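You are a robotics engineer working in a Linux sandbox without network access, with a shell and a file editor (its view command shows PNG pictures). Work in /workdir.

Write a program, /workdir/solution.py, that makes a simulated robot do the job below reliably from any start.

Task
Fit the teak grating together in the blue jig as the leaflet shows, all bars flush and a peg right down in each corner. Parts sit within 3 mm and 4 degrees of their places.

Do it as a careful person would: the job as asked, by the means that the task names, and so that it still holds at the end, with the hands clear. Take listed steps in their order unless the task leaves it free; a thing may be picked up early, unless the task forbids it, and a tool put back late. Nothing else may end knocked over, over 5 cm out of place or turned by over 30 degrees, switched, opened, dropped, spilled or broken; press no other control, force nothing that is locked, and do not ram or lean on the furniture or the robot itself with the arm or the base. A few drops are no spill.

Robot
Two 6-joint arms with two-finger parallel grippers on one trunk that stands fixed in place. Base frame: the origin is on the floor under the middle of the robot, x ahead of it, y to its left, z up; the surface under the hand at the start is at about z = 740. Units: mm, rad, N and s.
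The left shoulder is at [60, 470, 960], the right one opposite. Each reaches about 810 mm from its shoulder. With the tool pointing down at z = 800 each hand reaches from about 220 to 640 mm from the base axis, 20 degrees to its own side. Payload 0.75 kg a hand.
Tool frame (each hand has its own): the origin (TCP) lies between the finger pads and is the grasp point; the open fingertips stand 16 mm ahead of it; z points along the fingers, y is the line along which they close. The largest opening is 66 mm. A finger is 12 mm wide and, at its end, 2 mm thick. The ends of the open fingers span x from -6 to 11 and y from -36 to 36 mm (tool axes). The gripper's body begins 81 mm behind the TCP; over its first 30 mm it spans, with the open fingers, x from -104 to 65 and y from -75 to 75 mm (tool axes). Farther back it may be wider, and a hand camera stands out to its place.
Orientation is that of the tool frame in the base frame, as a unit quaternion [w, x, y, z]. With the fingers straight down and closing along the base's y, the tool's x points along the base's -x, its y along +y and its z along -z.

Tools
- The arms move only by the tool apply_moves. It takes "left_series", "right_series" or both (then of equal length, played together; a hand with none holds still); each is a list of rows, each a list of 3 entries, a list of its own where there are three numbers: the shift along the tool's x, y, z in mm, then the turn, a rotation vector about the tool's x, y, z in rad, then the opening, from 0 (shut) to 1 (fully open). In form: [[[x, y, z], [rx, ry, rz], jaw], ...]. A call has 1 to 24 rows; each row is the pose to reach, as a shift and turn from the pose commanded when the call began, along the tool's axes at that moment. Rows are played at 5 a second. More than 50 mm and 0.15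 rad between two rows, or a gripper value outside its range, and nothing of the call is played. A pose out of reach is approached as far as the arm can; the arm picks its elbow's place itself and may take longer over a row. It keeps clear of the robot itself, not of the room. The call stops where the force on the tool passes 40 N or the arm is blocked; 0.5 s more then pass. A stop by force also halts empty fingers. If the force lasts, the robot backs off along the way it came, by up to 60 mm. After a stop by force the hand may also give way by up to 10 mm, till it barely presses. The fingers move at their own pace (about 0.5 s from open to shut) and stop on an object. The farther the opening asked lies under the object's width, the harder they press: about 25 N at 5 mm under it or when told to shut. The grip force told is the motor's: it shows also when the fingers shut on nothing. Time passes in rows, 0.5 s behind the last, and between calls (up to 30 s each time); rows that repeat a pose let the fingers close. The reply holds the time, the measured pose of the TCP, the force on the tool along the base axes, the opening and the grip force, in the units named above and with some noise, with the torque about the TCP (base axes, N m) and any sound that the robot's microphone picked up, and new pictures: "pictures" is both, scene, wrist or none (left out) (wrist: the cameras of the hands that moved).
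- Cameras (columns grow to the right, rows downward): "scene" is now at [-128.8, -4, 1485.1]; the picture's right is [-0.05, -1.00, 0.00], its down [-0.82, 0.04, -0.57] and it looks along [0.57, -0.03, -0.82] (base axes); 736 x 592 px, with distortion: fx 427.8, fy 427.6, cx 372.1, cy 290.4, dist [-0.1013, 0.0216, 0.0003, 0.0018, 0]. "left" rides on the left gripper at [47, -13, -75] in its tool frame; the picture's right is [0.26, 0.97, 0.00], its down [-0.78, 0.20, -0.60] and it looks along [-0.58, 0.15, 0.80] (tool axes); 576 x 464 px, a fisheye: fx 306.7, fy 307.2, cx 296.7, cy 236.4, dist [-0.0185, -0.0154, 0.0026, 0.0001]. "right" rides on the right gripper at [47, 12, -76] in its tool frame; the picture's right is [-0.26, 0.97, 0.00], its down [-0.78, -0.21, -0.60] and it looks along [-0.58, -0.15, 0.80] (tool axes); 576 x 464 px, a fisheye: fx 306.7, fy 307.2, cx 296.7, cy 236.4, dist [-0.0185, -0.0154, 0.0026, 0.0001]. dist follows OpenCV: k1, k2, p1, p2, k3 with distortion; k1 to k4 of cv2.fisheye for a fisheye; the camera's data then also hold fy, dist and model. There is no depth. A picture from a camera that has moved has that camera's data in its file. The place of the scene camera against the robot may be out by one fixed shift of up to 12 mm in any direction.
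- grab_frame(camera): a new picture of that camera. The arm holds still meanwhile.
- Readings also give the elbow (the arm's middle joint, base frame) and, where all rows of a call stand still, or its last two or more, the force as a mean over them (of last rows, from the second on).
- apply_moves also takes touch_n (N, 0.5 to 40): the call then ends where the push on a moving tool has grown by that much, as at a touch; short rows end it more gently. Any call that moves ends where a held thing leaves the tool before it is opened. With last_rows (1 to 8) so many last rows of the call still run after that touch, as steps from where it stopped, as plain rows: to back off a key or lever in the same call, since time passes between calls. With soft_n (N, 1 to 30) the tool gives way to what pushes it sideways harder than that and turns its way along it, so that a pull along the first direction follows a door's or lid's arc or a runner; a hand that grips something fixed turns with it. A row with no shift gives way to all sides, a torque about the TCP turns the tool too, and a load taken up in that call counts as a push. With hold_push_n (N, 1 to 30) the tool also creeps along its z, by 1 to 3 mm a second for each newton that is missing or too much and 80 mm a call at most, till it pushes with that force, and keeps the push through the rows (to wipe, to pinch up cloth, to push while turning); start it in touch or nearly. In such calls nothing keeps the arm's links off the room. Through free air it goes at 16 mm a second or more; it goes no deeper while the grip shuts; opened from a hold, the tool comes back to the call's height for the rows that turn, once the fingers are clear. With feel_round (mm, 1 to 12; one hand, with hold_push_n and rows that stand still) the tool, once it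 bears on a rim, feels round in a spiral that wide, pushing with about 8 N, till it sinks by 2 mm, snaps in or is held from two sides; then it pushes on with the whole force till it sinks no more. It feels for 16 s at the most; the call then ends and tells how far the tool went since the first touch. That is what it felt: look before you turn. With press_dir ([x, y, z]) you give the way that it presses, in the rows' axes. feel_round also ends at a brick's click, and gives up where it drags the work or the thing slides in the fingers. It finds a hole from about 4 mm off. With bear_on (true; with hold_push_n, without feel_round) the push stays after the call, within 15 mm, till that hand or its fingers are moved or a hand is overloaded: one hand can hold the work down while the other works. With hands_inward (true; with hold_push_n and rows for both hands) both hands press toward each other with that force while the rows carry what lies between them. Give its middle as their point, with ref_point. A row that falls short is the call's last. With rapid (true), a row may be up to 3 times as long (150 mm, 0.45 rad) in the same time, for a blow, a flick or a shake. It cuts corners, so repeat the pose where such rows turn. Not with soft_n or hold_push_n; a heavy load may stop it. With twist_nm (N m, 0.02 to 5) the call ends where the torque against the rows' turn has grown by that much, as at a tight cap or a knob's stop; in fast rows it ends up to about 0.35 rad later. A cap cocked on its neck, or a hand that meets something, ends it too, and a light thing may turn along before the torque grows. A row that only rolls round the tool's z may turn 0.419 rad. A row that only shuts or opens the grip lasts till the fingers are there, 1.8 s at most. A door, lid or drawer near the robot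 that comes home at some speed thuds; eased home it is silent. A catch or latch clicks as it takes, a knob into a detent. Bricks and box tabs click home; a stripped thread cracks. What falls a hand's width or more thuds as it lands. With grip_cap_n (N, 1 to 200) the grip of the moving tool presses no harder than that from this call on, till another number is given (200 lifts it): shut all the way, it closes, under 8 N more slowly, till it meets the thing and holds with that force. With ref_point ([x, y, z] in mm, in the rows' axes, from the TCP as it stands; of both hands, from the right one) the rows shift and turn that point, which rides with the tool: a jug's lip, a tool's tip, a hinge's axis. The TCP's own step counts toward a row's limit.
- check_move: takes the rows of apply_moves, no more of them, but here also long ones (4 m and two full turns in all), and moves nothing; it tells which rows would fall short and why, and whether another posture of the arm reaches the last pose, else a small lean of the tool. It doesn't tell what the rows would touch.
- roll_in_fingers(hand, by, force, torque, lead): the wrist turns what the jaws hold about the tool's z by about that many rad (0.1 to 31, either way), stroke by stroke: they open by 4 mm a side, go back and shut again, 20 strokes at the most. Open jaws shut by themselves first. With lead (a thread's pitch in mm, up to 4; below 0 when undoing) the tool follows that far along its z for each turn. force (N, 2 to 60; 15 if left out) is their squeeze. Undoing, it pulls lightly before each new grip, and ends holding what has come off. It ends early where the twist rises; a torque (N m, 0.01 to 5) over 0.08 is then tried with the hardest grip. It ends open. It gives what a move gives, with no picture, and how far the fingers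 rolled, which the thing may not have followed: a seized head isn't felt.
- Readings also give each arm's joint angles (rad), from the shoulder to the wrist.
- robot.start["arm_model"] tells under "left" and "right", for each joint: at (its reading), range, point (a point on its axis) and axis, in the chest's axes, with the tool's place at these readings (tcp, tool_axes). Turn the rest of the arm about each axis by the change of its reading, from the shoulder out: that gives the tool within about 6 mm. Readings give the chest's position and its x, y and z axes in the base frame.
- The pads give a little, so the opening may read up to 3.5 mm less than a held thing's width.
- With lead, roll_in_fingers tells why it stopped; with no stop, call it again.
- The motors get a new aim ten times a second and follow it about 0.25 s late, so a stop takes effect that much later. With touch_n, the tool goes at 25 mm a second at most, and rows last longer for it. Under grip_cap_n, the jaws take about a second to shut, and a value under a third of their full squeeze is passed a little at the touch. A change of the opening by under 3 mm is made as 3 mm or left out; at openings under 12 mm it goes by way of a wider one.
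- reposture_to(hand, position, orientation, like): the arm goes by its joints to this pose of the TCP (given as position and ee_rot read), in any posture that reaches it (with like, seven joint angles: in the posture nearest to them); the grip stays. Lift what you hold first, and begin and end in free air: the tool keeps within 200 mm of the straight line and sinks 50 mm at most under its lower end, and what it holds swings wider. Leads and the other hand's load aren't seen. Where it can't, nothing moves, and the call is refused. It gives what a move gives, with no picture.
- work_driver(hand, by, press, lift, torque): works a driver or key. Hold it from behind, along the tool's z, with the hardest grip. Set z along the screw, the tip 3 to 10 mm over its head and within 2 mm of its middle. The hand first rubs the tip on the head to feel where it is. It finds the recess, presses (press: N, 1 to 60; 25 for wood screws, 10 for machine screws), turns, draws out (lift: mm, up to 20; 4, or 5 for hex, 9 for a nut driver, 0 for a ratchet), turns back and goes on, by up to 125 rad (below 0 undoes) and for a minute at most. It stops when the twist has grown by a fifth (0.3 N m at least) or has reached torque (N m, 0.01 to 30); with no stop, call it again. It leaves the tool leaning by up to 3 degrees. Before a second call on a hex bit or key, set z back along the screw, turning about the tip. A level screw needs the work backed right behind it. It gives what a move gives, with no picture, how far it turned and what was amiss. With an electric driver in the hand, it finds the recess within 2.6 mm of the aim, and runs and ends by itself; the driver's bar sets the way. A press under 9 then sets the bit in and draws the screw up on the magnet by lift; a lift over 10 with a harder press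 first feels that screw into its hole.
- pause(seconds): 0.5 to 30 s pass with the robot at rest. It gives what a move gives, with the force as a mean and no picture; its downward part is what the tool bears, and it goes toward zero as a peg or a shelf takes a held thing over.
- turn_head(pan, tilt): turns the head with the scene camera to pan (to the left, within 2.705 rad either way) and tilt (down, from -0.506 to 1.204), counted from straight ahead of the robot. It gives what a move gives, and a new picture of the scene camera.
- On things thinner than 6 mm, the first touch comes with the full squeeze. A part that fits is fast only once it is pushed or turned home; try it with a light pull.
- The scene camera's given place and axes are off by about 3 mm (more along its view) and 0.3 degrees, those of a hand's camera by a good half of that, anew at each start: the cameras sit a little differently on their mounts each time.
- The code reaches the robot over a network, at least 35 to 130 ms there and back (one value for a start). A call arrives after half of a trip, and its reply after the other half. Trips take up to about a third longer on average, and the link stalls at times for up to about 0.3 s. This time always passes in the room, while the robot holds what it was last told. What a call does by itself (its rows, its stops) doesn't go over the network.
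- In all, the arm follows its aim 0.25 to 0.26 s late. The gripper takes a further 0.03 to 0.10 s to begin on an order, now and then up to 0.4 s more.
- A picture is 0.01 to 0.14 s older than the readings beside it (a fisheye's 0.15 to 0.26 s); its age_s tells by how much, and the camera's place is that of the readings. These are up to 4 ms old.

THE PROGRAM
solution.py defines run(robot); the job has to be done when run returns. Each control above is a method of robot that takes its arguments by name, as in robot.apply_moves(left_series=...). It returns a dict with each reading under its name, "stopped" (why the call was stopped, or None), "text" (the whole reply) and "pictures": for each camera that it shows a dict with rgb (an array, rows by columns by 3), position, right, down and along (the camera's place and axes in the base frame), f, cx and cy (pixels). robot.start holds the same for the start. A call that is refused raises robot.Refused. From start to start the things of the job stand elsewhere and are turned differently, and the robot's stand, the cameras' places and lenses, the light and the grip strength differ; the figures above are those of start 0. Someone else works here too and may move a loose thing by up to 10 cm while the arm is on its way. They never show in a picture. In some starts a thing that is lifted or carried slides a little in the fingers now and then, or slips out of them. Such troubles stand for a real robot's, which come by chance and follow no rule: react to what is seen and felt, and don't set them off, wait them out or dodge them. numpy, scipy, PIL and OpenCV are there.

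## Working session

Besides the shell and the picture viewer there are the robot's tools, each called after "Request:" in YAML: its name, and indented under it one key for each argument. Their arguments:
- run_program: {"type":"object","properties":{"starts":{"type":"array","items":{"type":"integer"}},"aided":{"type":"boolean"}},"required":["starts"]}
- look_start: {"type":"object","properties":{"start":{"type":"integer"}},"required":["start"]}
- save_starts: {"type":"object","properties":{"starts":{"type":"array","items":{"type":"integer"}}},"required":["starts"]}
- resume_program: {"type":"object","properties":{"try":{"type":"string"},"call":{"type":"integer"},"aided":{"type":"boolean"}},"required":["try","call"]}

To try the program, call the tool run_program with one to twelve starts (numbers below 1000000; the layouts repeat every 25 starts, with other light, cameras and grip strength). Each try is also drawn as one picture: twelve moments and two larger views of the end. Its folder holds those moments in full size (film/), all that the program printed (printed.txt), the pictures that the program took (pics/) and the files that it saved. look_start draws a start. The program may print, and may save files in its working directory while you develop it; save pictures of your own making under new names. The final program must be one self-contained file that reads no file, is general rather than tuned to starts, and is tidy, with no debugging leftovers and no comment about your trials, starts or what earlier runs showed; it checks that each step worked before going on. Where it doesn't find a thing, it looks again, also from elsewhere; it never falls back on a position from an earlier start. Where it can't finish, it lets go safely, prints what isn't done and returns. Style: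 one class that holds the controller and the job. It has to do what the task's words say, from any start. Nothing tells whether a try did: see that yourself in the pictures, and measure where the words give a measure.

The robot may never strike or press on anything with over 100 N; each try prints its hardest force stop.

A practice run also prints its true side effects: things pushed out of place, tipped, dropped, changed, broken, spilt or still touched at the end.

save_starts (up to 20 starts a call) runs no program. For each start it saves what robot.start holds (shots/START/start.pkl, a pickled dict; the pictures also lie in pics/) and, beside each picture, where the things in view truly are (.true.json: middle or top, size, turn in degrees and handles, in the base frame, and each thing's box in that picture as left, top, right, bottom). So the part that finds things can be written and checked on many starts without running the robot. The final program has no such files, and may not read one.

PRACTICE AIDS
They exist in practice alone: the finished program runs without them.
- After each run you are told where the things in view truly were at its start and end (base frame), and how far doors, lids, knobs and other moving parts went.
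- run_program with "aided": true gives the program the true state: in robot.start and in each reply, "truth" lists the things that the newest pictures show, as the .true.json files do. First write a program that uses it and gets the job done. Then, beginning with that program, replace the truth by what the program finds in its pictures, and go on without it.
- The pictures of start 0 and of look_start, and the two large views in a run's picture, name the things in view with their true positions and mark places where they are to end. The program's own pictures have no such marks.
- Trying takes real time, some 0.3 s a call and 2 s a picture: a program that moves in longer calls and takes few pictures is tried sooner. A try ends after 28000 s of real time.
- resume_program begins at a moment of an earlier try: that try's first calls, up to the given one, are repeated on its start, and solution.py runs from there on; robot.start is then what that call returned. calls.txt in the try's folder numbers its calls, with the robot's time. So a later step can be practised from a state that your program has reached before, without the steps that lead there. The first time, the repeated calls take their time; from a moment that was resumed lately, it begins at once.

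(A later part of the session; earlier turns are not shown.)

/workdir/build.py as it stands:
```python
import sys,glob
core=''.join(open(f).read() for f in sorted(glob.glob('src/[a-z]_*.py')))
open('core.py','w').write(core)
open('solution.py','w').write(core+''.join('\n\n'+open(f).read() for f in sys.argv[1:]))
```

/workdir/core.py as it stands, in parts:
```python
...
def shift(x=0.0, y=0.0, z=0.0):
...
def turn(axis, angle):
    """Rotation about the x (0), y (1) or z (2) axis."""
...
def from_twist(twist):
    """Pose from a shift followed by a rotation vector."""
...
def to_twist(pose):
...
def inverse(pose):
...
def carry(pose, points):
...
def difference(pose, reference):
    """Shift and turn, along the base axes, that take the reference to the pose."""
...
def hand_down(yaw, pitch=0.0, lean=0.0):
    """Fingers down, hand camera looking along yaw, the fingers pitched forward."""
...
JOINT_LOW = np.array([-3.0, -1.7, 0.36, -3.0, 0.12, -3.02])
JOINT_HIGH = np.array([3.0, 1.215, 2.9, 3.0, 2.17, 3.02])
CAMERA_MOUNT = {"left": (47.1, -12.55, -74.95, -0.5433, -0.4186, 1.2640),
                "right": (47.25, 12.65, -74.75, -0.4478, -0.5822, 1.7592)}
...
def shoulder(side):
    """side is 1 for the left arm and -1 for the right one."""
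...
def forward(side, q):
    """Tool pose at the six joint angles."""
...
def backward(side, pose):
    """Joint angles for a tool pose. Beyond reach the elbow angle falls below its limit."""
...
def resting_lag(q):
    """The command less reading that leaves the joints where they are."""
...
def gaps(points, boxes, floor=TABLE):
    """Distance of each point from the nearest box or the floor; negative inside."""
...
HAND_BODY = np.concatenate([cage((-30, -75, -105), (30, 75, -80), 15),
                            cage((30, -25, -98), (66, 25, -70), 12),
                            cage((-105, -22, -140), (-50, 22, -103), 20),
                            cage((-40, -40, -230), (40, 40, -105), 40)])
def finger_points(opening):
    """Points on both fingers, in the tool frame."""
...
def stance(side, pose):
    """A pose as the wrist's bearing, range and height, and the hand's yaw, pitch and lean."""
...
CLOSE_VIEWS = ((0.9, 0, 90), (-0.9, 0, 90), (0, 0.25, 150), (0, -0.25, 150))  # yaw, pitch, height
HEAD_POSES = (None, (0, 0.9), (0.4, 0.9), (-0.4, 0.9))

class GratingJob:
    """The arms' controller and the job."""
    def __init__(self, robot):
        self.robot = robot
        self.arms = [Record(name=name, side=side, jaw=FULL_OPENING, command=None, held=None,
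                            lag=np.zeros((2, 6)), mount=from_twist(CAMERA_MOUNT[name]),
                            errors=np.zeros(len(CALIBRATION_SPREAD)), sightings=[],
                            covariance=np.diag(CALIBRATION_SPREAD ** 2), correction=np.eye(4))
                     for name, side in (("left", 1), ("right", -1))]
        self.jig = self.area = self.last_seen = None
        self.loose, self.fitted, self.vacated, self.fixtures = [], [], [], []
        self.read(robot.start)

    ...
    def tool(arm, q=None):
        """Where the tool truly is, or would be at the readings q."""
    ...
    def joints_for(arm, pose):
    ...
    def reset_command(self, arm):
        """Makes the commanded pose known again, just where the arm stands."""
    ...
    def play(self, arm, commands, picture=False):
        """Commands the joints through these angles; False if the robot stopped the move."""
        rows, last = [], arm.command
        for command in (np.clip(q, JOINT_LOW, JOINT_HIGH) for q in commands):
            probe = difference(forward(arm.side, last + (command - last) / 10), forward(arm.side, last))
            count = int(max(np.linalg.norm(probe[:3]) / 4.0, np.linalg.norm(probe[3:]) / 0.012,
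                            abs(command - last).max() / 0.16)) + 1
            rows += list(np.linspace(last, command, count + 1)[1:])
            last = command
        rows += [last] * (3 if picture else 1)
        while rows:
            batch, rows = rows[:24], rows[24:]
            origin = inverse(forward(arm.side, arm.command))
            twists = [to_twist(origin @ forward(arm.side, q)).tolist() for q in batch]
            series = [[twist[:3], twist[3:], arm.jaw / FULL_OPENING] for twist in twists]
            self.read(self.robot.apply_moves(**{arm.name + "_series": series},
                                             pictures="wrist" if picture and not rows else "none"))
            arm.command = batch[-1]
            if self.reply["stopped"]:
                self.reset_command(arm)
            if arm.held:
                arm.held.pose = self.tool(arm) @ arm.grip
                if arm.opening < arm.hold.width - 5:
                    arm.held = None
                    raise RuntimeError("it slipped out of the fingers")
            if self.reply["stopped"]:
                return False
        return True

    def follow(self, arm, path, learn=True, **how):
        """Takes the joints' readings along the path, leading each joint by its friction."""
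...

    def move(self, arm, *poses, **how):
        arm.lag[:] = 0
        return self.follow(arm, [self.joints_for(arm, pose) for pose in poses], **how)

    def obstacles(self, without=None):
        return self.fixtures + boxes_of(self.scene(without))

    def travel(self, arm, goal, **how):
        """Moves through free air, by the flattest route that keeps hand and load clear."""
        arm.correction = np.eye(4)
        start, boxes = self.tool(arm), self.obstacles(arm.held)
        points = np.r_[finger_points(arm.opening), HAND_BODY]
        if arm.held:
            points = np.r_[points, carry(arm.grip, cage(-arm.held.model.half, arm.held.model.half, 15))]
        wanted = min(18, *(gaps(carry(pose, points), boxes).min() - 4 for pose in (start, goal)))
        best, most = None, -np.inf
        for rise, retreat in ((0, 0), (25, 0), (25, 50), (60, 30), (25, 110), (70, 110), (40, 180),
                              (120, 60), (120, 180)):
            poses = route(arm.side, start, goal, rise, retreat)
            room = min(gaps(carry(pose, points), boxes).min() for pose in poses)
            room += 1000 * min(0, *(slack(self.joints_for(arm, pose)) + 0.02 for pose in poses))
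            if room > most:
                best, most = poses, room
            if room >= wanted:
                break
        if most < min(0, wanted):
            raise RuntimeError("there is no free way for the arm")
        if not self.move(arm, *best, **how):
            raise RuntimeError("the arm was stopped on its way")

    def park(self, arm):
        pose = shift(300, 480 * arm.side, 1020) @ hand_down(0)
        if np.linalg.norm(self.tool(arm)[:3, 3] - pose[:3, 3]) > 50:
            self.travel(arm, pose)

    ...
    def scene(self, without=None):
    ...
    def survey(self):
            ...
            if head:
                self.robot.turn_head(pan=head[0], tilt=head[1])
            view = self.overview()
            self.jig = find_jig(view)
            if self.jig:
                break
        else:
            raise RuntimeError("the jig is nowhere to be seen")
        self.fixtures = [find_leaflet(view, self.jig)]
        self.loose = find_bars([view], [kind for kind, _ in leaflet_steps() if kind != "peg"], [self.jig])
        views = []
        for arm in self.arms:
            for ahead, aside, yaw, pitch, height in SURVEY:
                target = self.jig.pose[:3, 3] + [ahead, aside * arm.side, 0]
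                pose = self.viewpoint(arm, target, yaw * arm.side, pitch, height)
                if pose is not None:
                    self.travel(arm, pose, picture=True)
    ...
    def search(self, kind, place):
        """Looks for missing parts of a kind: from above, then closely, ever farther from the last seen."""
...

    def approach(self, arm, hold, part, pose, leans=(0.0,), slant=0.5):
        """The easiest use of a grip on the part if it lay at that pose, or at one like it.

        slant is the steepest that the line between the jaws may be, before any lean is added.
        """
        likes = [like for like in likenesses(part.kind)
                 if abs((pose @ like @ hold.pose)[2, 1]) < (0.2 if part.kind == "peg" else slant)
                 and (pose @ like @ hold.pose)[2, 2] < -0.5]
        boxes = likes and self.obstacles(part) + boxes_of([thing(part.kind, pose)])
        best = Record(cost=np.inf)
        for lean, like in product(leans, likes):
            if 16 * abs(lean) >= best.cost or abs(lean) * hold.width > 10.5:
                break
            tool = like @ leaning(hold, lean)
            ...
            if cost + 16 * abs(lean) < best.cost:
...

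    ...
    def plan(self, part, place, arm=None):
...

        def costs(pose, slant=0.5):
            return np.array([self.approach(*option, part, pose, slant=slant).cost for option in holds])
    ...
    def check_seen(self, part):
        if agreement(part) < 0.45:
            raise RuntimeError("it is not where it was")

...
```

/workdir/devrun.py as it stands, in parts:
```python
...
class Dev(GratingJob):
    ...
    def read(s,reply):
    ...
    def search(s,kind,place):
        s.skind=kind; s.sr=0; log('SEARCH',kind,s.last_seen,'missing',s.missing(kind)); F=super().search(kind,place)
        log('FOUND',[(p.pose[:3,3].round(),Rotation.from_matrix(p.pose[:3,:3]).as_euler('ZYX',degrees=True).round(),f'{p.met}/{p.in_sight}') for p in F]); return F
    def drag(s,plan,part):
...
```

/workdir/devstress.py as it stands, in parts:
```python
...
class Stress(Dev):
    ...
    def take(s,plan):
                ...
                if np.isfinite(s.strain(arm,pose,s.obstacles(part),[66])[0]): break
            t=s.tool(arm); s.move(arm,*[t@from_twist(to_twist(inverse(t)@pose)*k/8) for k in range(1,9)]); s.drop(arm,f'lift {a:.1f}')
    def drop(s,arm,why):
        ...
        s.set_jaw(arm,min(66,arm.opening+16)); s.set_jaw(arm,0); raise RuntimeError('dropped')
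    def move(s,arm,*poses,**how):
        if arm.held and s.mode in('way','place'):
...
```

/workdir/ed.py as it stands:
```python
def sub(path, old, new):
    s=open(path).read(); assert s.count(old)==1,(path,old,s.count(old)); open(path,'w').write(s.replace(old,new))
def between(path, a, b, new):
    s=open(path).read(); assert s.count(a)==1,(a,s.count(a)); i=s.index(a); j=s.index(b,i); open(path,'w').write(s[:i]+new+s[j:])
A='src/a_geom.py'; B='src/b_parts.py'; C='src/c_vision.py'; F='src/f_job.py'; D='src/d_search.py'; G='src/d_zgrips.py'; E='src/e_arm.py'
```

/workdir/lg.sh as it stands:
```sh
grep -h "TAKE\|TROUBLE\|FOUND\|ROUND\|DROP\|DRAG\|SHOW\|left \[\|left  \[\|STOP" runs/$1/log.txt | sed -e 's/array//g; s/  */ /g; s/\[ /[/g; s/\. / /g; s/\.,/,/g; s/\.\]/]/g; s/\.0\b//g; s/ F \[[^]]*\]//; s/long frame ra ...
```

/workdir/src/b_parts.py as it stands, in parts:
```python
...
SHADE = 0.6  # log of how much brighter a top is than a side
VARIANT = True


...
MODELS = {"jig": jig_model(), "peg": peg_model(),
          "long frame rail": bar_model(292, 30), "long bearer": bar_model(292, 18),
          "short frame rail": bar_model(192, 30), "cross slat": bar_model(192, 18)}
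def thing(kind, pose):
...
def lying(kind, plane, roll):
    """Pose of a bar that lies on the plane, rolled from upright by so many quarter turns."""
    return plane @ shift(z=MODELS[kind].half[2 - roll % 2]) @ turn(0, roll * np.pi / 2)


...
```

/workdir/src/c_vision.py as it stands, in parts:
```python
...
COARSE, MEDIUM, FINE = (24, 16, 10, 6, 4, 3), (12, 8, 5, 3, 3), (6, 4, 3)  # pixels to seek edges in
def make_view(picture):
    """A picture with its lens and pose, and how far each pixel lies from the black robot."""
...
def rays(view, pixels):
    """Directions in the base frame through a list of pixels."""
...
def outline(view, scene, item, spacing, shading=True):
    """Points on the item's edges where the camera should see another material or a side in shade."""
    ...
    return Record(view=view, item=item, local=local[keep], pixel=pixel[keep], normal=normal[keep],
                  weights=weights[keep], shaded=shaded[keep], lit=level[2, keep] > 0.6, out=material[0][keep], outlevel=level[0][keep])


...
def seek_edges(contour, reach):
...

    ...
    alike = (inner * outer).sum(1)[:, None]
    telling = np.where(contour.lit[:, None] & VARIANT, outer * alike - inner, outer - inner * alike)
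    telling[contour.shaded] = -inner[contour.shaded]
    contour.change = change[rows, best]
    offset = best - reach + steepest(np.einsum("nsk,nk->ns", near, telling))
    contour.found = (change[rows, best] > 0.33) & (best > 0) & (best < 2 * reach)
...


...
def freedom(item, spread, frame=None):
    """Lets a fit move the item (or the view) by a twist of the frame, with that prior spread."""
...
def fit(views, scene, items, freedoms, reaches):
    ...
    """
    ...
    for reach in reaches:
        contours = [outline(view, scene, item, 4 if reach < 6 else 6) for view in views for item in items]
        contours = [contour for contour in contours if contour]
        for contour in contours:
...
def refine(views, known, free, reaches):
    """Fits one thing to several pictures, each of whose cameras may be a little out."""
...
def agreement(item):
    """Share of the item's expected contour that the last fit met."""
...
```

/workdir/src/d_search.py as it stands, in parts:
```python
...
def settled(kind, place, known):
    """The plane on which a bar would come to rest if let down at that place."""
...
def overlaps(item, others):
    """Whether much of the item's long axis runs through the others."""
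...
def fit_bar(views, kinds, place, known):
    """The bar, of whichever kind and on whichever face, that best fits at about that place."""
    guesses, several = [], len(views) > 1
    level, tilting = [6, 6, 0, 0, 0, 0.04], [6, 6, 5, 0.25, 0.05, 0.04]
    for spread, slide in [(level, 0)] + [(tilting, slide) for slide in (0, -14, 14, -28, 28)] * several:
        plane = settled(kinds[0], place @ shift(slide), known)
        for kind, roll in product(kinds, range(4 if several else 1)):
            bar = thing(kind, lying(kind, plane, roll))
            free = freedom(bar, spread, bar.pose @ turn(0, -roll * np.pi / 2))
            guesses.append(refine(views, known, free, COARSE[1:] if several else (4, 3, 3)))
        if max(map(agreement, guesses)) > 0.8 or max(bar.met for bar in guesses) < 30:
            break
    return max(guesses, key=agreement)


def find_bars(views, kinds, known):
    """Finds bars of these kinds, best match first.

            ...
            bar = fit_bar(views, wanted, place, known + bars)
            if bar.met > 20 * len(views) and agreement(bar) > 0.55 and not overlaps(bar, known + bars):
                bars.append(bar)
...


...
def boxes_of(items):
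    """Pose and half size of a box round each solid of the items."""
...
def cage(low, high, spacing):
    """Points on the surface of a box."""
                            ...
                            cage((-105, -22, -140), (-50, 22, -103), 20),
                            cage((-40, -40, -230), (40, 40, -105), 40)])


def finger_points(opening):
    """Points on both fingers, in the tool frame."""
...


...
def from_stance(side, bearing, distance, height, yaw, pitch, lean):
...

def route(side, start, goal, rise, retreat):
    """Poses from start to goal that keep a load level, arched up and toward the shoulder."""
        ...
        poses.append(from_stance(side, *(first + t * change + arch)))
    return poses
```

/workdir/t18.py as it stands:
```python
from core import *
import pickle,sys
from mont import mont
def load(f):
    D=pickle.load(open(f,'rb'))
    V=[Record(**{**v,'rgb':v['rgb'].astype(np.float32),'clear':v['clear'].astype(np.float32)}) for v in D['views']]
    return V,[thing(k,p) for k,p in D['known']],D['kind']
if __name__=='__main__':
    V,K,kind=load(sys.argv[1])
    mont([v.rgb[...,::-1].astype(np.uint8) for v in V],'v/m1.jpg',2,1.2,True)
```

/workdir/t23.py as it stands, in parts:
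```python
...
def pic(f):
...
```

View /workdir/v/m1.jpg

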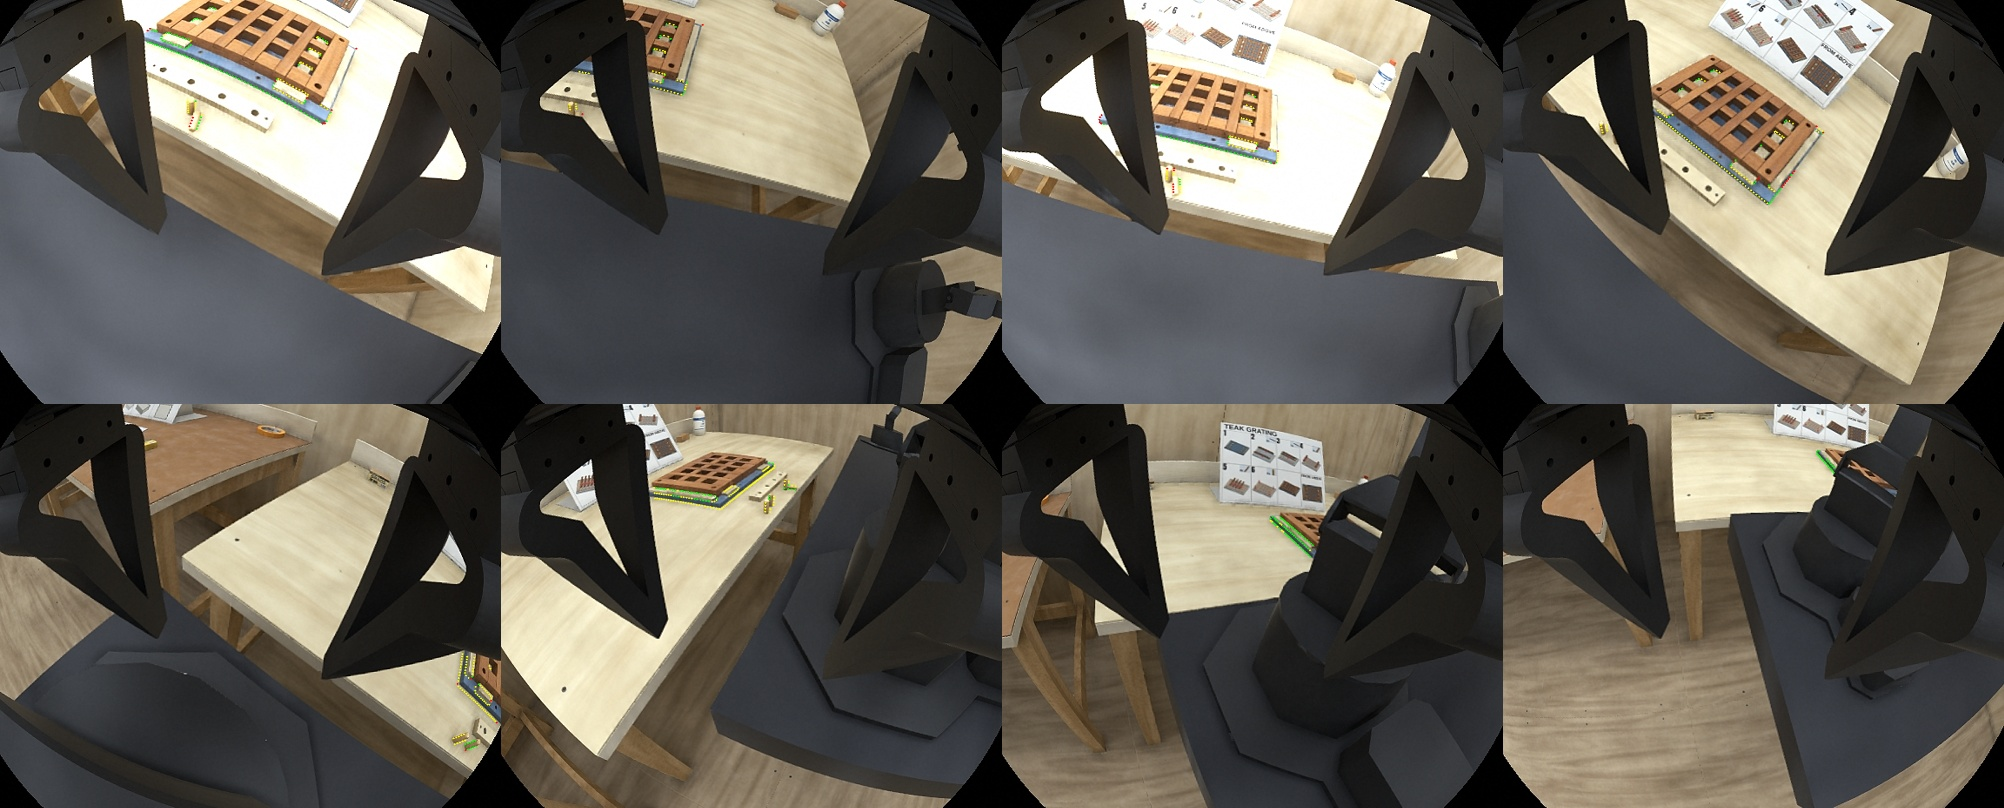

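```bash
cd /workdir; sed -n '658,676p' runs/026_start34/calls.txt | cut -c1-260; grep -n "STOP" runs/026_start34/log.txt | tail -3; sed -n '/TROUBLE it is not where it was at \[304.2/,/FOUND/p' runs/026_start34/log.txt | cut -c1-150
```

```text
658 1899.0 s apply_moves
659 1900.9 s apply_moves
660 1903.6 s apply_moves
661 1904.7 s apply_moves
662 1905.9 s apply_moves
663 1907.5 s apply_moves
664 1908.9 s apply_moves
665 1910.4 s apply_moves
666 1915.0 s apply_moves
667 1915.1 s grab_frame
668 1920.3 s apply_moves
669 1926.0 s apply_moves
670 1926.9 s apply_moves
671 1931.3 s apply_moves
672 1934.6 s apply_moves
673 1943.7 s apply_moves
674 1944.6 s apply_moves
675 1946.8 s apply_moves
676 1948.1 s apply_moves
432:   !!STOP stopped in row 5 (right hand): the held thing left the tool; the comma 1593.0 call 535
TROUBLE it is not where it was at [304.2  23.4 745. ] call 662
SEARCH peg [304.2  23.4] missing 1
      l250 t1965 cam [0. 0. 0. 0. 0. 0.] jig 160/192 part 0/0 
      l251 t1971 cam [0. 0. 0. 0. 0. 0.] jig 160/192 part 0/0 
      l252 t1975 cam [0. 0. 0. 0. 0. 0.] jig 160/192 part 0/0 
      l253 t1978 cam [0. 0. 0. 0. 0. 0.] jig 160/192 part 0/0 
ROUND 19 [304.2  23.4] [([303.0, 183.0, 755.0], -48.0, 0), ([307.0, 148.0, 755.0], 71.0, 0), ([298.0, 26.0, 745.0], 107.0, 90), ([309.0, 39.0, 755.0],
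FOUND [(array([304.,  34., 755.]), array([-0., -0., -0.]), '12/20')]
```

```bash
cd /workdir; ls runs/026_start34/pics | tail -60 | tr '\n' ' '; python - <<'E'
import json,glob
for f in sorted(glob.glob('runs/026_start34/pics/*.json'))[-75:]:
    if 'true' in f: continue
    J=json.load(open(f)); J=J.get('camera',J) if isinstance(J.get('camera'),dict) else J
    print(f.split('/')[-1],J['position'],end='; ')
E
```

```text
736_left.json 736_left.png 739_scene.json 739_scene.png 741_left.json 741_left.png 743_left.json 743_left.png 745_left.json 745_left.png 747_left.json 747_left.png 749_left.json 749_left.png 751_left.json 751_left.png 752_left.json 752_left.png 753_left.json 753_left.png 754_left.json 754_left.png 755_left.json 755_left.png 764_left.json 764_left.png 767_scene.json 767_scene.png 768_left.json 768_left.png 770_left.json 770_left.png 771_left.json 771_left.png 772_left.json 772_left.png 774_left.json 774_left.png 776_left.json 776_left.png 779_left.json 779_left.png 782_scene.json 782_scene.png 784_left.json 784_left.png 787_left.json 787_left.png 789_left.json 789_left.png 792_left.json 792_left.png 796_left.json 796_left.png 799_left.json 799_left.png 801_left.json 801_left.png 803_left.json 803_left.png 655_right.json [527.7, -348.3, 815.9]; 657_right.json [527.5, -348.6, 814.5]; 662_right.json [522.0, -319.4, 856.3]; 663_right.json [535.9, -488.2, 902.0]; 665_right.json [557.9, -298.6, 897.4]; 666_right.json [511.7, -392.6, 871.4]; 668_right.json [511.2, -393.0, 844.4]; 669_right.json [513.3, -392.3, 841.0]; 673_right.json [509.5, -391.8, 863.7]; 674_right.json [405.8, -29.2, 869.5]; 675_right.json [403.3, -26.3, 856.5]; 676_right.json [403.8, -26.3, 852.5]; 677_right.json [403.7, -25.9, 852.2]; 679_right.json [402.8, -28.1, 843.7]; 681_right.json [400.1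, -27.2, 852.4]; 682_right.json [401.5, -27.7, 851.3]; 683_right.json [401.9, -28.0, 853.6]; 684_right.json [401.4, -27.0, 846.9]; 685_right.json [402.7, -27.0, 846.8]; 687_right.json [402.1, -27.9, 843.3]; 689_right.json [400.9, -27.9, 858.8]; 690_right.json [384.3, -446.9, 885.0]; 691_right.json [409.4, -29.1, 869.5]; 692_right.json [407.0, -26.6, 860.1]; 693_right.json [404.8, -26.1, 849.6]; 694_right.json [405.0, -26.8, 850.1]; 695_right.json [404.5, -27.0, 850.3]; 697_right.json [404.0, -29.0, 837.4]; 698_right.json [405.5, -27.8, 834.2]; 702_right.json [402.8, -28.8, 867.9]; 704_right.json [501.8, -158.6, 902.2]; 706_right.json [389.8, -5.2, 898.3]; 708_left.json [275.2, 62.3, 897.0]; 709_left.json [274.9, 62.2, 865.3]; 710_left.json [275.8, 61.0, 859.4]; 711_left.json [276.3, 61.6, 859.1]; 717_left.json [273.5, 62.8, 883.0]; 723_left.json [285.6, 74.0, 932.7]; 725_scene.json [-117.5, 1.9, 1500.2]; 726_left.json [186.5, 5.9, 907.5]; 728_left.json [327.6, 134.7, 906.1]; 729_left.json [145.3, 211.4, 952.2]; 730_left.json [230.8, 75.6, 979.3]; 732_left.json [258.6, 71.3, 913.1]; 733_left.json [245.1, 88.3, 904.5]; 736_left.json [161.0, 148.6, 1043.1]; 739_scene.json [-117.5, 1.9, 1500.2]; 741_left.json [139.7, -76.3, 1027.8]; 743_left.json [85.4, -81.5, 1076.6]; 745_left.json [69.3, -14.8, 1050.7]; 747_left.json [165.4, -109.3, 1121.8]; 749_left.json [172.1, -87.1, 1029.6]; 751_left.json [177.2, -113.0, 1102.5]; 752_left.json [177.1, -113.0, 1102.6]; 753_left.json [177.0, -113.0, 1104.2]; 754_left.json [176.8, -112.6, 1104.9]; 755_left.json [177.0, -113.1, 1105.3]; 764_left.json [183.6, -124.9, 1059.0]; 767_scene.json [-117.5, 1.9, 1500.2]; 768_left.json [186.2, -9.5, 894.2]; 770_left.json [319.1, 131.7, 877.1]; 771_left.json [196.9, 155.5, 889.2]; 772_left.json [197.2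, 151.8, 891.7]; 774_left.json [292.7, 119.3, 922.1]; 776_left.json [296.5, 101.2, 899.6]; 779_left.json [168.1, 233.2, 878.6]; 782_scene.json [-117.5, 1.9, 1500.2]; 784_left.json [96.2, 456.7, 1026.1]; 787_left.json [139.6, 643.9, 999.4]; 789_left.json [-15.2, 620.8, 1027.3]; 792_left.json [-132.3, 687.4, 1097.3]; 796_left.json [34.4, 534.1, 1078.1]; 799_left.json [364.5, 471.5, 987.7]; 801_left.json [189.1, 560.6, 1030.3]; 803_left.json [269.3, 423.6, 1068.9]; 
```

```bash
cd /workdir; python - <<'E'
from t23 import *
np.set_printoptions(precision=2)
for n in (730,732,733,736,741,743,764,768,774,776,779,784):
    v=make_view(pic(f'runs/026_start34/pics/{n}_left.png')); tool=v.pose@inverse(from_twist(CAMERA_MOUNT['left']))
    print(n,tool[:3,3].round(),backward(1,tool),stance(1,tool)[3:])
E
sed -n '730,742p' runs/026_start34/calls.txt | tr '\n' ';'; sed -n '/TAKE 10 peg \[304.  /,/TROUBLE/p' runs/026_start34/log.txt | cut -c1-150
```

```text
730 [249.  59. 893.] [ 1.12  0.62  1.24  0.04  1.58 -0.  ] [ 0.01 -0.3  -0.04]
732 [270.  73. 824.] [ 1.32  0.75  1.38 -0.56  1.44 -0.92] [-1.1  -0.66 -0.07]
733 [250.  90. 815.] [ 1.3   0.74  1.4  -0.42  1.48 -0.81] [-0.92 -0.61 -0.1 ]
736 [148. 127. 957.] [ 1.09  0.28  1.65  0.41  1.63 -0.04] [ 0.12 -0.44 -0.4 ]
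741 [164. -76. 942.] [1.27 0.62 1.08 0.32 1.28 1.37] [ 1.47 -0.28 -0.2 ]
743 [ 113. -117.  999.] [1.37 0.6  0.97 0.37 1.23 0.97] [ 1.07 -0.14 -0.48]
764 [ 228. -113.  982.] [1.29 0.92 0.37 0.01 1.63 1.64] [ 1.64 -0.02 -0.22]
768 [234. -10. 818.] [1.21 0.66 1.4  0.05 1.01 1.04] [ 1.06 -0.   -0.08]
774 [322.  84. 845.] [ 1.17  0.54  1.61 -0.53  1.06 -0.46] [-0.8  -0.32  0.34]
776 [326.  67. 822.] [ 1.18  0.63  1.52 -0.54  1.06 -0.45] [-0.8  -0.34  0.33]
779 [247. 218. 839.] [ 1.09 -0.01  2.66 -1.98  0.28  2.92] [ 0.91  0.57 -0.34]
784 [139. 476. 950.] [-0.44 -1.01  2.66  0.14  1.51 -0.06] [-0.05 -0.   -0.14]
730 2069.0 s apply_moves;731 2074.2 s apply_moves;732 2078.1 s apply_moves;733 2079.1 s apply_moves;734 2082.7 s apply_moves;735 2087.7 s apply_moves;736 2088.4 s apply_moves;737 2093.4 s apply_moves;738 2094.2 s apply_moves;739 2097.6 s apply_moves;740 2103.0 s apply_moves;741 2106.3 s apply_moves;742 2111.8 s apply_moves;TAKE 10 peg [304.   22.9 745. ] roll 0 left final cost 5.5 at [0. 0. 6.] pitch 0.78 w 10.0 lean 0.0 call 699 t2022
      l260 t2030 cam [ 0.1  0.   0.3 -0.   0.2 -0.3] jig 219/224 part 25/27 
      l261 t2037 cam [ 0.2 -0.1  0.4 -0.1  0.2  0.1] jig 90/92 part 0/0 
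TROUBLE it is not where it was at [304.1  23.7 745. ] call 703
```

```bash
cd /workdir; python - <<'E'
from t18 import *
from scipy.optimize import least_squares
V,_,_=load('runs/026_start34/round19.pkl'); W,_,_=load('runs/026_start34/round21.pkl')
# pixels on the deck's front edge, read off the montage (scale .87, rotated)
def px(x,y,col,row): return np.array([576-(x-col*501)/.87,464-(y-row*404)/.87])
obs=[(V[0],px(200,225,0,0)),(V[0],px(470,375,0,0)),(V[1],px(700,205,1,0)),(V[1],px(830,226,1,0)),(V[2],px(1200,226,2,0)),(V[2],px(1480,282,2,0)),(V[3],px(1620,265,3,0)),(V[3],px(1800,385,3,0)),(W[1],px(715,712,1,1)),(W[1],px(820,480,1,1))]
def res(p):
    r=[]
    for v,u in obs:
        d=rays(v,u[None])[0]; o=v.pose[:3,3]; r.append(o[0]+d[0]*(p[1]-o[2])/d[2]-p[0])
    return r
s=least_squares(res,[200,800],loss='soft_l1'); print(s.x,np.round(s.fun))
v=W[1]; d=rays(v,px(713,720,1,1)[None])[0]; o=v.pose[:3,3]; print(o+d*(s.x[1]-o[2])/d[2])
E
```

```text
[167.59027905 872.14742589] [ -0. -21.  -5.  -1.   4. -10.   0.  10.   6.  30.]
[172.64664172 617.61263095 872.14742589]
```

```bash
cd /workdir; cat > devprobe.py <<'E'
import pickle,re
def run(robot):
    J=GratingJob(robot); arm=J.arms[0]; J.reset_command(arm); out=[]; first=True
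    origin=inverse(forward(1,arm.command))
    for y,z,yaw,pitch in [(100,z,0,0) for z in (730,760,790,820,850,880)]+[(100,750,0,.5),(100,750,0,.8),(100,790,0,.8),(100,750,-1.1,.8),(20,750,-2.3,-.78),(20,800,-2.3,-.78),(100,750,-1.57,0),(-50,760,-1.1,.4),(300,760,0,0),(470,760,0,0)]:
        xs=np.arange(380,145,-10)
        poses=[shift(x,y,z)@hand_down(yaw,pitch) for x in xs]
        rows=[[t[:3],t[3:],1] for t in (to_twist(origin@p).tolist() for p in poses)]
        r=robot.check_move(left_series=rows); t=r['text'] if isinstance(r,dict) else str(r)
        print(y,z,yaw,pitch,t[:230].replace('\n',' '))
E
python build.py devprobe.py
```

```text
(no output)
```

Request:
run_program:
  starts: [0]

```text
start 0: the program ran to its end; ended at 2 s after 17 calls; force stops 0; side effects: none; picture: runs/027_start0/film.png
truly, at the start (base frame, mm): long frame rail middle [544.0, 458.0, 750.0], turned 178.0 degrees; long bearer middle [620.0, 349.0, 750.0], turned 20.0 degrees; long bearer middle [367.0, 254.0, 750.0], turned 80.0 degrees; long frame rail middle [566.0, 219.0, 750.0], turned 5.0 degrees; short frame rail middle [406.0, -381.0, 750.0], turned -91.0 degrees; cross slat middle [330.0, -278.0, 750.0], turned -89.0 degrees; cross slat middle [462.0, -420.0, 750.0], turned -93.0 degrees; cross slat middle [514.0, -415.0, 750.0], turned -90.0 degrees; cross slat middle [752.0, -430.0, 750.0], turned -46.0 degrees; short frame rail middle [573.0, -386.0, 750.0], turned -85.0 degrees; oak peg middle [348.0, 15.0, 755.0], turned -90.0 degrees; oak peg middle [381.0, -53.0, 755.0], turned -30.0 degrees; oak peg middle [326.0, -124.0, 755.0], turned 51.0 degrees; oak peg middle [486.0, -279.0, 755.0], turned 47.0 degrees
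truly, at the end (base frame, mm): long frame rail middle [544.0, 458.0, 750.0], turned 178.0 degrees; long bearer middle [620.0, 349.0, 750.0], turned 20.0 degrees; long bearer middle [367.0, 254.0, 750.0], turned 80.0 degrees; long frame rail middle [566.0, 219.0, 750.0], turned 5.0 degrees; short frame rail middle [406.0, -381.0, 750.0], turned -91.0 degrees; cross slat middle [330.0, -278.0, 750.0], turned -89.0 degrees; cross slat middle [462.0, -420.0, 750.0], turned -93.0 degrees; cross slat middle [514.0, -415.0, 750.0], turned -90.0 degrees; cross slat middle [752.0, -430.0, 750.0], turned -46.0 degrees; short frame rail middle [573.0, -386.0, 750.0], turned -85.0 degrees; oak peg middle [348.0, 15.0, 755.0], turned -90.0 degrees; oak peg middle [381.0, -53.0, 755.0], turned -30.0 degrees; oak peg middle [326.0, -124.0, 755.0], turned 51.0 degrees; oak peg middle [486.0, -279.0, 755.0], turned 47.0 degrees
he last pose from here)
100 850 0 0 left hand would fall short: row 21, 22, 23, 24 (row 21: the arm would meet the robot's body; short by 7.0 mm and 0.0 rad; no clear posture reaches the last pose from here)
100 880 0 0 every row is in reach
100 750 0 0.5 left hand would fall short: row 12, 13, 14, 15, 16, 17, 18, 19, 20, 21, 22, 23, 24 (row 12: the arm would meet the robot's body; short by 4.0 mm and 0.0 rad; no clear posture reaches the last pose from here)
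100 750 0 0.8 left hand would fall short: row 8, 9, 10, 11, 12, 13, 14, 15, 16, 17, 18, 19, 20, 21, 22, 23, 24 (row 8: the arm would meet the robot's body; short by 11.0 mm and 0.0 rad; no clear posture reaches the last pose from here)
100 790 0 0.8 left hand would fall short: row 12, 13, 14, 15, 16, 17, 18, 19, 20, 21, 22, 23, 24 (row 12: the arm would meet the robot's body; short by 11.0 mm and 0.0 rad; no clear posture reaches the last pose from here)
100 750 -1.1 0.8 left hand would fall short: row 1, 2, 3, 4, 5, 6, 7, 12, 13, 14, 15, 16, 17, 18, 19, 20, 21, 22, 23, 24 (row 1: the arm can't take that pose from this posture; short by 81.0 mm and 0.314 rad; no clear posture reaches the last pose
20 750 -2.3 -0.78 left hand would fall short: row 1, 2, 3, 4, 5, 10, 11, 12, 13, 14, 15, 16, 17, 18, 19, 20, 21, 22, 23, 24 (row 1: joint 2 at its end (1 is at the shoulder); short by 58.0 mm and 0.401 rad; no clear posture reaches the last pose fr
20 800 -2.3 -0.78 left hand would fall short: row 10, 11, 12, 13, 14, 15, 16, 17, 18, 19, 20, 21, 22, 23, 24 (row 10: the arm would meet the robot's body; short by 12.0 mm and 0.0 rad; no clear posture reaches the last pose from here)
100 750 -1.57 0 left hand would fall short: row 14, 15, 16, 17, 18, 19, 20, 21, 22, 23, 24 (row 14: the arm would meet the robot's body; short by 4.0 mm and 0.0 rad; no clear posture reaches the last pose from here)
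-50 760 -1.1 0.4 left hand would fall short: row 13, 14, 15, 16, 17, 18, 19, 20, 21, 22, 23, 24 (row 13: the arm would meet the robot's body; short by 6.0 mm and 0.0 rad; no clear posture reaches the last pose from here)
300 760 0 0 left hand would fall short: row 16, 17, 18, 19, 20, 21, 22, 23, 24 (row 16: the arm would meet the robot's body; short by 6.0 mm and 0.0 rad; no clear posture reaches the last pose from here)
470 760 0 0 left hand would fall short: row 16, 17, 18, 19, 20, 21, 22, 23, 24 (row 16: the arm would meet the robot's body; short by 7.0 mm and 0.0 rad; no clear posture reaches the last pose from here)
```

```bash
cd /workdir; python - <<'E'
from core import *
import re
np.set_printoptions(linewidth=200,suppress=True,precision=0)
pts=np.r_[finger_points(66),HAND_BODY]
for l in open('runs/027_start0/printed.txt'):
    m=re.search(r"row (\d+): the arm would meet the robot's body; short by ([\d.]+)",l)
    if not m: continue
    y,z,yaw,pitch=map(float,l.split()[:4]); x=380-10*(int(m[1])-1)+float(m[2])
    P=carry(shift(x,y,z)@hand_down(yaw,pitch),pts)
    print(y,z,yaw,pitch,'x',x,[ (top,round(gaps(P,[(shift(0,0,top-200),np.array([150,700,200]))],-np.inf).min())) for top in (815,833,850)],np.array([P[P[:,2]<top,0].min(initial=999) for top in (820,833,845,860,875)]))
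E
```

```text
100.0 730.0 0.0 0.0 x 244.0 [(815, 28), (833, 28), (850, 28)] [178. 178. 178. 178. 178.]
100.0 760.0 0.0 0.0 x 236.0 [(815, 20), (833, 20), (850, 20)] [210. 170. 170. 170. 170.]
100.0 790.0 0.0 0.0 x 204.0 [(815, 29), (833, 24), (850, 10)] [185. 182. 178. 174. 138.]
100.0 820.0 0.0 0.0 x 193.0 [(815, 26), (833, 22), (850, 19)] [181. 178. 176. 172. 166.]
100.0 850.0 0.0 0.0 x 187.0 [(815, 26), (833, 24), (850, 20)] [999. 178. 176. 172. 170.]
100.0 750.0 0.0 0.5 x 274.0 [(815, 19), (833, 19), (850, 19)] [169. 169. 169. 169. 169.]
100.0 750.0 0.0 0.8 x 321.0 [(815, 23), (833, 23), (850, 10)] [195. 195. 173. 151. 151.]
100.0 790.0 0.0 0.8 x 281.0 [(815, 15), (833, 15), (850, 6)] [165. 165. 165. 155. 155.]
20.0 800.0 -2.3 -0.78 x 302.0 [(815, 20), (833, 20), (850, 20)] [179. 170. 170. 170. 170.]
100.0 750.0 -1.57 0.0 x 254.0 [(815, 29), (833, 29), (850, 29)] [193. 179. 179. 179. 179.]
-50.0 760.0 -1.1 0.4 x 266.0 [(815, 20), (833, 18), (850, 18)] [187. 172. 170. 168. 168.]
300.0 760.0 0.0 0.0 x 236.0 [(815, 20), (833, 20), (850, 20)] [210. 170. 170. 170. 170.]
470.0 760.0 0.0 0.0 x 237.0 [(815, 21), (833, 21), (850, 21)] [210. 171. 171. 171. 171.]
```

```bash
cd /workdir; bash lg.sh 026_start33 150 | tail -12; uniq -c runs/026_start33/printed.txt; tail -22 runs/026_start33/log.txt | cut -c1-150; tail -3 runs/026_start33/calls.txt; python - <<'E'
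from t23 import *
np.set_printoptions(precision=2)
for f in sorted(glob.glob('runs/026_start33/pics/*_left.png'))[-3:]:
    v=make_view(pic(f)); tool=v.pose@inverse(from_twist(CAMERA_MOUNT['left']))
    print(f[-12:],tool[:3,3].round(),backward(1,tool),stance(1,tool)[3:])
E
```

```text
FOUND [(([546, 96, 767]), ([91, -0, 69]), '487/769')]
TAKE 3 LB [545.7 96.3 766.8] roll 1 left TIP cost 5.9 at [-49.5 -0 0.6] pitch 0.05 w 20 lean 0.37 call 118 t323
 left [0.6 1 1 0.6 3.6 0.3] 471/478 dist 4.2
TAKE 3 LB [527.5 523.9 750.7] roll 0 left final cost 0.4 at [-49.5 0 0.6] pitch 0.05 w 18 lean -0.04 call 140 t406
 left [0.2 0 -0.6 0.2 0 0 ] 364/416 dist 0.9
TAKE 4 SR [649.5 -203 750 ] roll 0 right STAGE cost 7.2 at [-45.5 0 1.2] pitch 0.45 w 30 lean 0 call 167 t467
 left [-0.7 0.7 1.5 -0.8 0.9 2.1] 250/287 dist 2.6
TAKE 4 SR [488.1 56.2 783.8] roll 0 left final cost 1.6 at [-49.5 0 0.6] pitch 0.05 w 30 lean 0 call 188 t516
 left [-0.2 -0.4 0 -0.3 -0.3 -0 ] 130/133 dist 0.5
TAKE 5 SR [471.9 -247.4 750 ] roll 0 right final cost 3.8 at [-45.5 0 1.2] pitch 0.45 w 30 lean 0 call 210 t565
DROP lift 0.8 [472.1 -248.5 791.4]
TROUBLE dropped at [472.1 -248.5 791.4] call 222
      1 long frame rail: dropped
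      1 long bearer: dropped
      1 short frame rail: dropped
     13 short frame rail: there is no free way for the arm
      1 Stopped: there is no free way for the arm
      1 Not fitted: short frame rail, cross slat, cross slat, cross slat, cross slat, peg, peg, peg, peg
      1 legs 10 seats 7 troubles 3 fitted 5
    left  [-0.2 -0.4  0.  -0.3 -0.3 -0. ] F [13.  1. -4.] 130/133 dist 0.5
TAKE 5 short frame rail [ 471.9 -247.4  750. ] roll 0 right final cost 3.8 at [-45.5   0.    1.2] pitch 0.45 w 30.0 lean 0.0 call 210 t565
      l072 t571 cam [-0.5  0.  -0.1  0.   0.   0. ] jig 0/0 part 297/330 
      l073 t573 cam [ 0.3  0.1  0.3  0.1 -0.1  0. ] jig 0/0 part 470/470 
      aim 1.5 [4.  1.1 1.1] h 6.5
      l074 t579 cam [-0.1  0.1  1.6  0.   0.1 -0. ] jig 0/0 part 510/565 [-0.4 -0.   0.2 -0.1  0.   0.2]
  took opening 29.3 [ 0.1 -0.   0.3 -0.1 -0.2  0.2]
DROP lift 0.8 [ 472.1 -248.5  791.4]
TROUBLE dropped at [ 472.1 -248.5  791.4] call 222
SEARCH short frame rail [ 472.1 -248.5] missing 1
SEARCH short frame rail [ 472.1 -248.5] missing 1
SEARCH short frame rail [ 472.1 -248.5] missing 1
SEARCH short frame rail [ 472.1 -248.5] missing 1
SEARCH short frame rail [ 472.1 -248.5] missing 1
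SEARCH short frame rail [ 472.1 -248.5] missing 1
SEARCH short frame rail [ 472.1 -248.5] missing 1
SEARCH short frame rail [ 472.1 -248.5] missing 1
SEARCH short frame rail [ 472.1 -248.5] missing 1
SEARCH short frame rail [ 472.1 -248.5] missing 1
SEARCH short frame rail [ 472.1 -248.5] missing 1
SEARCH short frame rail [ 472.1 -248.5] missing 1
SEARCH short frame rail [ 472.1 -248.5] missing 1
226 596.9 s apply_moves
227 598.3 s apply_moves
228 599.9 s apply_moves
250_left.png [515. 225. 823.] [ 0.52  0.71  1.3  -0.06  1.11  0.47] [0.44 0.05 0.04]
251_left.png [509. 172. 828.] [ 0.6   0.81  1.09 -0.03  1.27  0.99] [0.98 0.01 0.03]
253_left.png [529. 289. 825.] [ 0.38  0.68  1.34 -0.03  1.14 -1.03] [-1.04 -0.03  0.  ]
```

```bash
cd /workdir; python - <<'E'
from ed import *
sub(B,'VARIANT = True\n','')
sub(C,'contour.lit[:, None] & VARIANT','contour.lit[:, None]')
sub(C,'    contour.change = change[rows, best]\n','')
sub(C,', out=material[0][keep], outlevel=level[0][keep]','')
sub(C,'''        contours = [outline(view, scene, item, 4 if reach < 6 else 6) for view in views for item in items]
''','''        contours = [outline(view, scene, item, 4 if reach < 6 else 6, reach <= 12)
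                    for view in views for item in items]
''')
sub(B,'''    return plane @ shift(z=MODELS[kind].half[2 - roll % 2]) @ turn(0, roll * np.pi / 2)
''','''    rolled = turn(0, roll * np.pi / 2)
    return plane @ shift(z=abs(rolled[2, :3]) @ MODELS[kind].half) @ rolled
''')
between(D,'    guesses, several = [], len(views) > 1\n','def find_bars','''    guesses, several = [], len(views) > 1
    level, tilting = [6, 6, 0, 0, 0, 0.04], [6, 6, 5, 0.25, 0.05, 0.04]
    trials = [(level, 0, 0), (tilting, 0, 0), (tilting, 0, 0.5)] + [(tilting, x, 0) for x in (-14, 14, -28, 28)]
    for spread, slide, cant in trials if several else trials[:1]:
        plane = settled(kinds[0], place @ shift(slide), known)
        for kind, roll in product(kinds, cant + np.arange(4 if several else 1)):
            bar = thing(kind, lying(kind, plane, roll))
            free = freedom(bar, spread, bar.pose @ turn(0, -roll * np.pi / 2))
            guesses.append(refine(views, known, free, COARSE[1:] if several else (4, 3, 3)))
        if max(map(agreement, guesses)) > 0.82 or max(bar.met for bar in guesses) < 30:
            break
    return max(guesses, key=agreement)


''')
sub(D,'agreement(bar) > 0.55 and not overlaps(bar, known + bars):','agreement(bar) > 0.55 + 0.1 * several and not overlaps(bar, known + bars):')
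between(D,'def route(','\n\n\n# ---' if '\n\n\n# ---' in open(D).read()[open(D).read().index('def route('):] else '    return poses','''def route(side, start, goal, rise, retreat, lead):
    """Poses from start to goal that keep a load level, arched up and toward the shoulder.

    lead is the share of the way that is covered while the hand rises, and while it sinks.
    """
    first, last, arch = stance(side, start), stance(side, goal), np.array([0, -retreat, rise, 0, 0, 0])
    corners = [first, first + lead * (last - first) + arch, last - lead * (last - first) + arch, last]
    poses = []
    for a, b in zip(corners, corners[1:]):
        length = np.linalg.norm(from_stance(side, *b)[:3, 3] - from_stance(side, *a)[:3, 3])
        bearing, _, _, yaw, pitch, lean = b - a
        count = int(max(length / 28, (abs(bearing + yaw) + np.hypot(pitch, lean)) / 0.085, abs(yaw) / 0.12)) + 1
        poses += [from_stance(side, *point) for point in np.linspace(a, b, count + 1)[1:]]
''')
sub(D,'''def finger_points(''','''ROBOT_BODY = [(shift(0, 0, 700), np.array([178, 640, 150]))]
ROBOT_BODY += [(shift(*shoulder(side)), np.array([90, 90, 110])) for side in (1, -1)]


def finger_points(''')
sub(D,'''cage((-40, -40, -230), (40, 40, -105), 40)])

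''','''cage((-40, -40, -230), (40, 40, -105), 40)])''')
between(E,'        wanted = min(18,','    def park','''        best, least = None, np.inf
        for arch in ARCHES:
            path = np.array([arm.q] + [self.joints_for(arm, pose) for pose in route(arm.side, start, goal, *arch)])
            reached = np.clip(path, JOINT_LOW, JOINT_HIGH)
            rooms = np.array([gaps(carry(self.tool(arm, q), points), boxes).min() for q in reached])
            ramp = 4 * np.arange(len(rooms)) - 8
            cramp = (np.minimum(np.minimum(rooms[0] + ramp, rooms[-1] + ramp[::-1]), CLEARANCE) - rooms).max()
            jump, beyond = abs(np.diff(reached, axis=0)).max(), abs(path - reached)[1:].max()
            fault = max(cramp, 0) + 100 * max(beyond - 0.02, 0) + 5 * max(jump - 0.5, 0)
            if fault < least and cramp < CLEARANCE - 4 and jump < 4:
                best, least = reached[1:], fault
            if least == 0:
                break
        if best is None:
            raise RuntimeError("there is no free way for the arm")
        arm.lag[:] = 0
        if not self.follow(arm, best, **how):
            raise RuntimeError("the arm was stopped on its way")

''')
between(E,'    def move(self','    def obstacles','')
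sub(E,'''        return self.fixtures + boxes_of(self.scene(without))''','''        return ROBOT_BODY + self.leaflet + boxes_of(self.scene(without))''')
sub(E,'self.vacated, self.fixtures =','self.vacated, self.leaflet =')
sub(F,'self.fixtures = [find_leaflet','self.leaflet = [find_leaflet')
sub(E,'''HEAD_POSES =''','''# Routes through free air, the flattest first: rise, retreat toward the shoulder, lead.
ARCHES = ((0, 0, 0.3), (25, 0, 0.3), (25, 50, 0.3), (60, 30, 0.3), (25, 110, 0.3), (20, 50, 0), (70, 110, 0.3),
          (40, 120, 0), (40, 180, 0.3), (120, 60, 0.3), (80, 0, 0), (120, 180, 0.3), (100, 100, 0), (60, -60, 0.3))
CLEARANCE = 18.0
HEAD_POSES =''')
sub(E,'''            if self.reply["stopped"]:
                self.reset_command(arm)
''','''            astray = difference(forward(arm.side, arm.q + resting_lag(arm.q)), forward(arm.side, arm.command))
            stopped = self.reply["stopped"] or np.linalg.norm(astray * np.repeat([1, 300], 3)) > 45
            if stopped:
                self.reset_command(arm)
''')
sub(E,'''            if self.reply["stopped"]:
                return False''','''            if stopped:
                return False''')
sub(E,'False if the robot stopped the move.','False if the arm was stopped or held off.')
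sub(F,'''        if agreement(part) < 0.45:
            raise RuntimeError("it is not where it was")''','''        if part.in_sight > 15 and agreement(part) < 0.45:
            raise RuntimeError("it is not where it was")''')
sub(F,'leans=(0.0,), slant=0.5)','leans=(0.0,), slant=0.72)')
sub(F,'def costs(pose, slant=0.5)','def costs(pose, slant=0.72)')
sub('devstress.py','s.move(arm,*[t@from_twist(to_twist(inverse(t)@pose)*k/8) for k in range(1,9)])','s.follow(arm,[s.joints_for(arm,t@from_twist(to_twist(inverse(t)@pose)*k/8)) for k in range(1,9)])')
between('devstress.py','    def move(','def run','''    def follow(s,arm,path,*a,**how):
        if arm.held and s.mode in('way','place') and len(path)>5:
            n=len(path) if s.mode=='place' else max(1,int(len(path)*s.rng.uniform(.3,.95)))
            super().follow(arm,path[:n]); s.drop(arm,s.mode)
        return super().follow(arm,path,*a,**how)
''')
sub('devrun.py',"Rotation.from_matrix(p.pose[:3,:3]).as_euler('ZYX',degrees=True).round()","p.pose[2,:3].round(2)")
E
grep -n "self.move\|fixtures" src/*.py dev*.py | grep -v "^dev[1-5]"; tail -22 src/d_search.py; grep -n -B3 -A6 "^ROBOT_BODY =" src/d_search.py; python build.py; OMP_NUM_THREADS=1 python t27.py runs/026_start25/round{19,20,21}.pkl; python t9.py
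```

```text
def from_stance(side, bearing, distance, height, yaw, pitch, lean):
    wrist = shoulder(side) + [distance * np.cos(bearing), distance * np.sin(bearing), height]
    return shift(*wrist) @ hand_down(bearing + yaw, pitch, lean) @ shift(z=HAND)


def route(side, start, goal, rise, retreat, lead):
    """Poses from start to goal that keep a load level, arched up and toward the shoulder.

    lead is the share of the way that is covered while the hand rises, and while it sinks.
    """
    first, last, arch = stance(side, start), stance(side, goal), np.array([0, -retreat, rise, 0, 0, 0])
    corners = [first, first + lead * (last - first) + arch, last - lead * (last - first) + arch, last]
    poses = []
    for a, b in zip(corners, corners[1:]):
        length = np.linalg.norm(from_stance(side, *b)[:3, 3] - from_stance(side, *a)[:3, 3])
        bearing, _, _, yaw, pitch, lean = b - a
        count = int(max(length / 28, (abs(bearing + yaw) + np.hypot(pitch, lean)) / 0.085, abs(yaw) / 0.12)) + 1
        poses += [from_stance(side, *point) for point in np.linspace(a, b, count + 1)[1:]]
    return poses


230-                            cage((30, -25, -98), (66, 25, -70), 12),
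231-                            cage((-105, -22, -140), (-50, 22, -103), 20),
232-                            cage((-40, -40, -230), (40, 40, -105), 40)])
233:ROBOT_BODY = [(shift(0, 0, 700), np.array([178, 640, 150]))]
234-ROBOT_BODY += [(shift(*shoulder(side)), np.array([90, 90, 110])) for side in (1, -1)]
235-
236-
237-def finger_points(opening):
238-    """Points on both fingers, in the tool frame."""
239-    return np.array([[x, s * (opening / 2 + y), FINGER_TIP - t]
25/19 cs z/tilt [(767.0, 35)] [] 29s
25/20 cs z/tilt [(767.0, 35)] [ok 0.91/205] 13s
25/21 cs z/tilt [(767.0, 35)] [] 29s
0 10 0 0.95(145)3 0.89(42)2 0.83(60)2 0.82(56)3 6.4s
1 10 0 0.95(162)14 0.95(124)13 0.92(103)13 0.65(72)14 6.6s
2 10 0 0.96(158)11 0.92(72)11 0.91(156)10 0.90(95)11 5.6s
3 10 0 0.95(130)6 0.94(120)7 0.91(72)7 0.84(65)7 6.4s
4 10 0 0.93(132)10 0.93(83)10 0.88(72)11 0.71(61)10 5.8s
5 10 0 0.96(135)5 0.92(66)5 0.88(112)5 0.77(21)6 8.7s
6 10 0 0.96(113)3 0.96(107)2 0.95(119)2 0.92(101)2 8.4s
7 10 0 0.91(125)9 0.86(31)9 0.78(72)9 0.64(9)10 6.3s
8 10 0 0.94(98)14 0.93(76)14 0.91(161)14 0.74(72)15 5.8s
9 10 0 0.94(72)12 0.93(78)13 0.92(67)13 0.78(72)12 7.7s
10 10 0 0.94(132)7 0.92(110)7 0.81(72)7 0.57(51)6 7.7s
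11 10 0 0.94(84)3 0.94(74)3 0.90(120)3 0.88(118)3 8.1s
```

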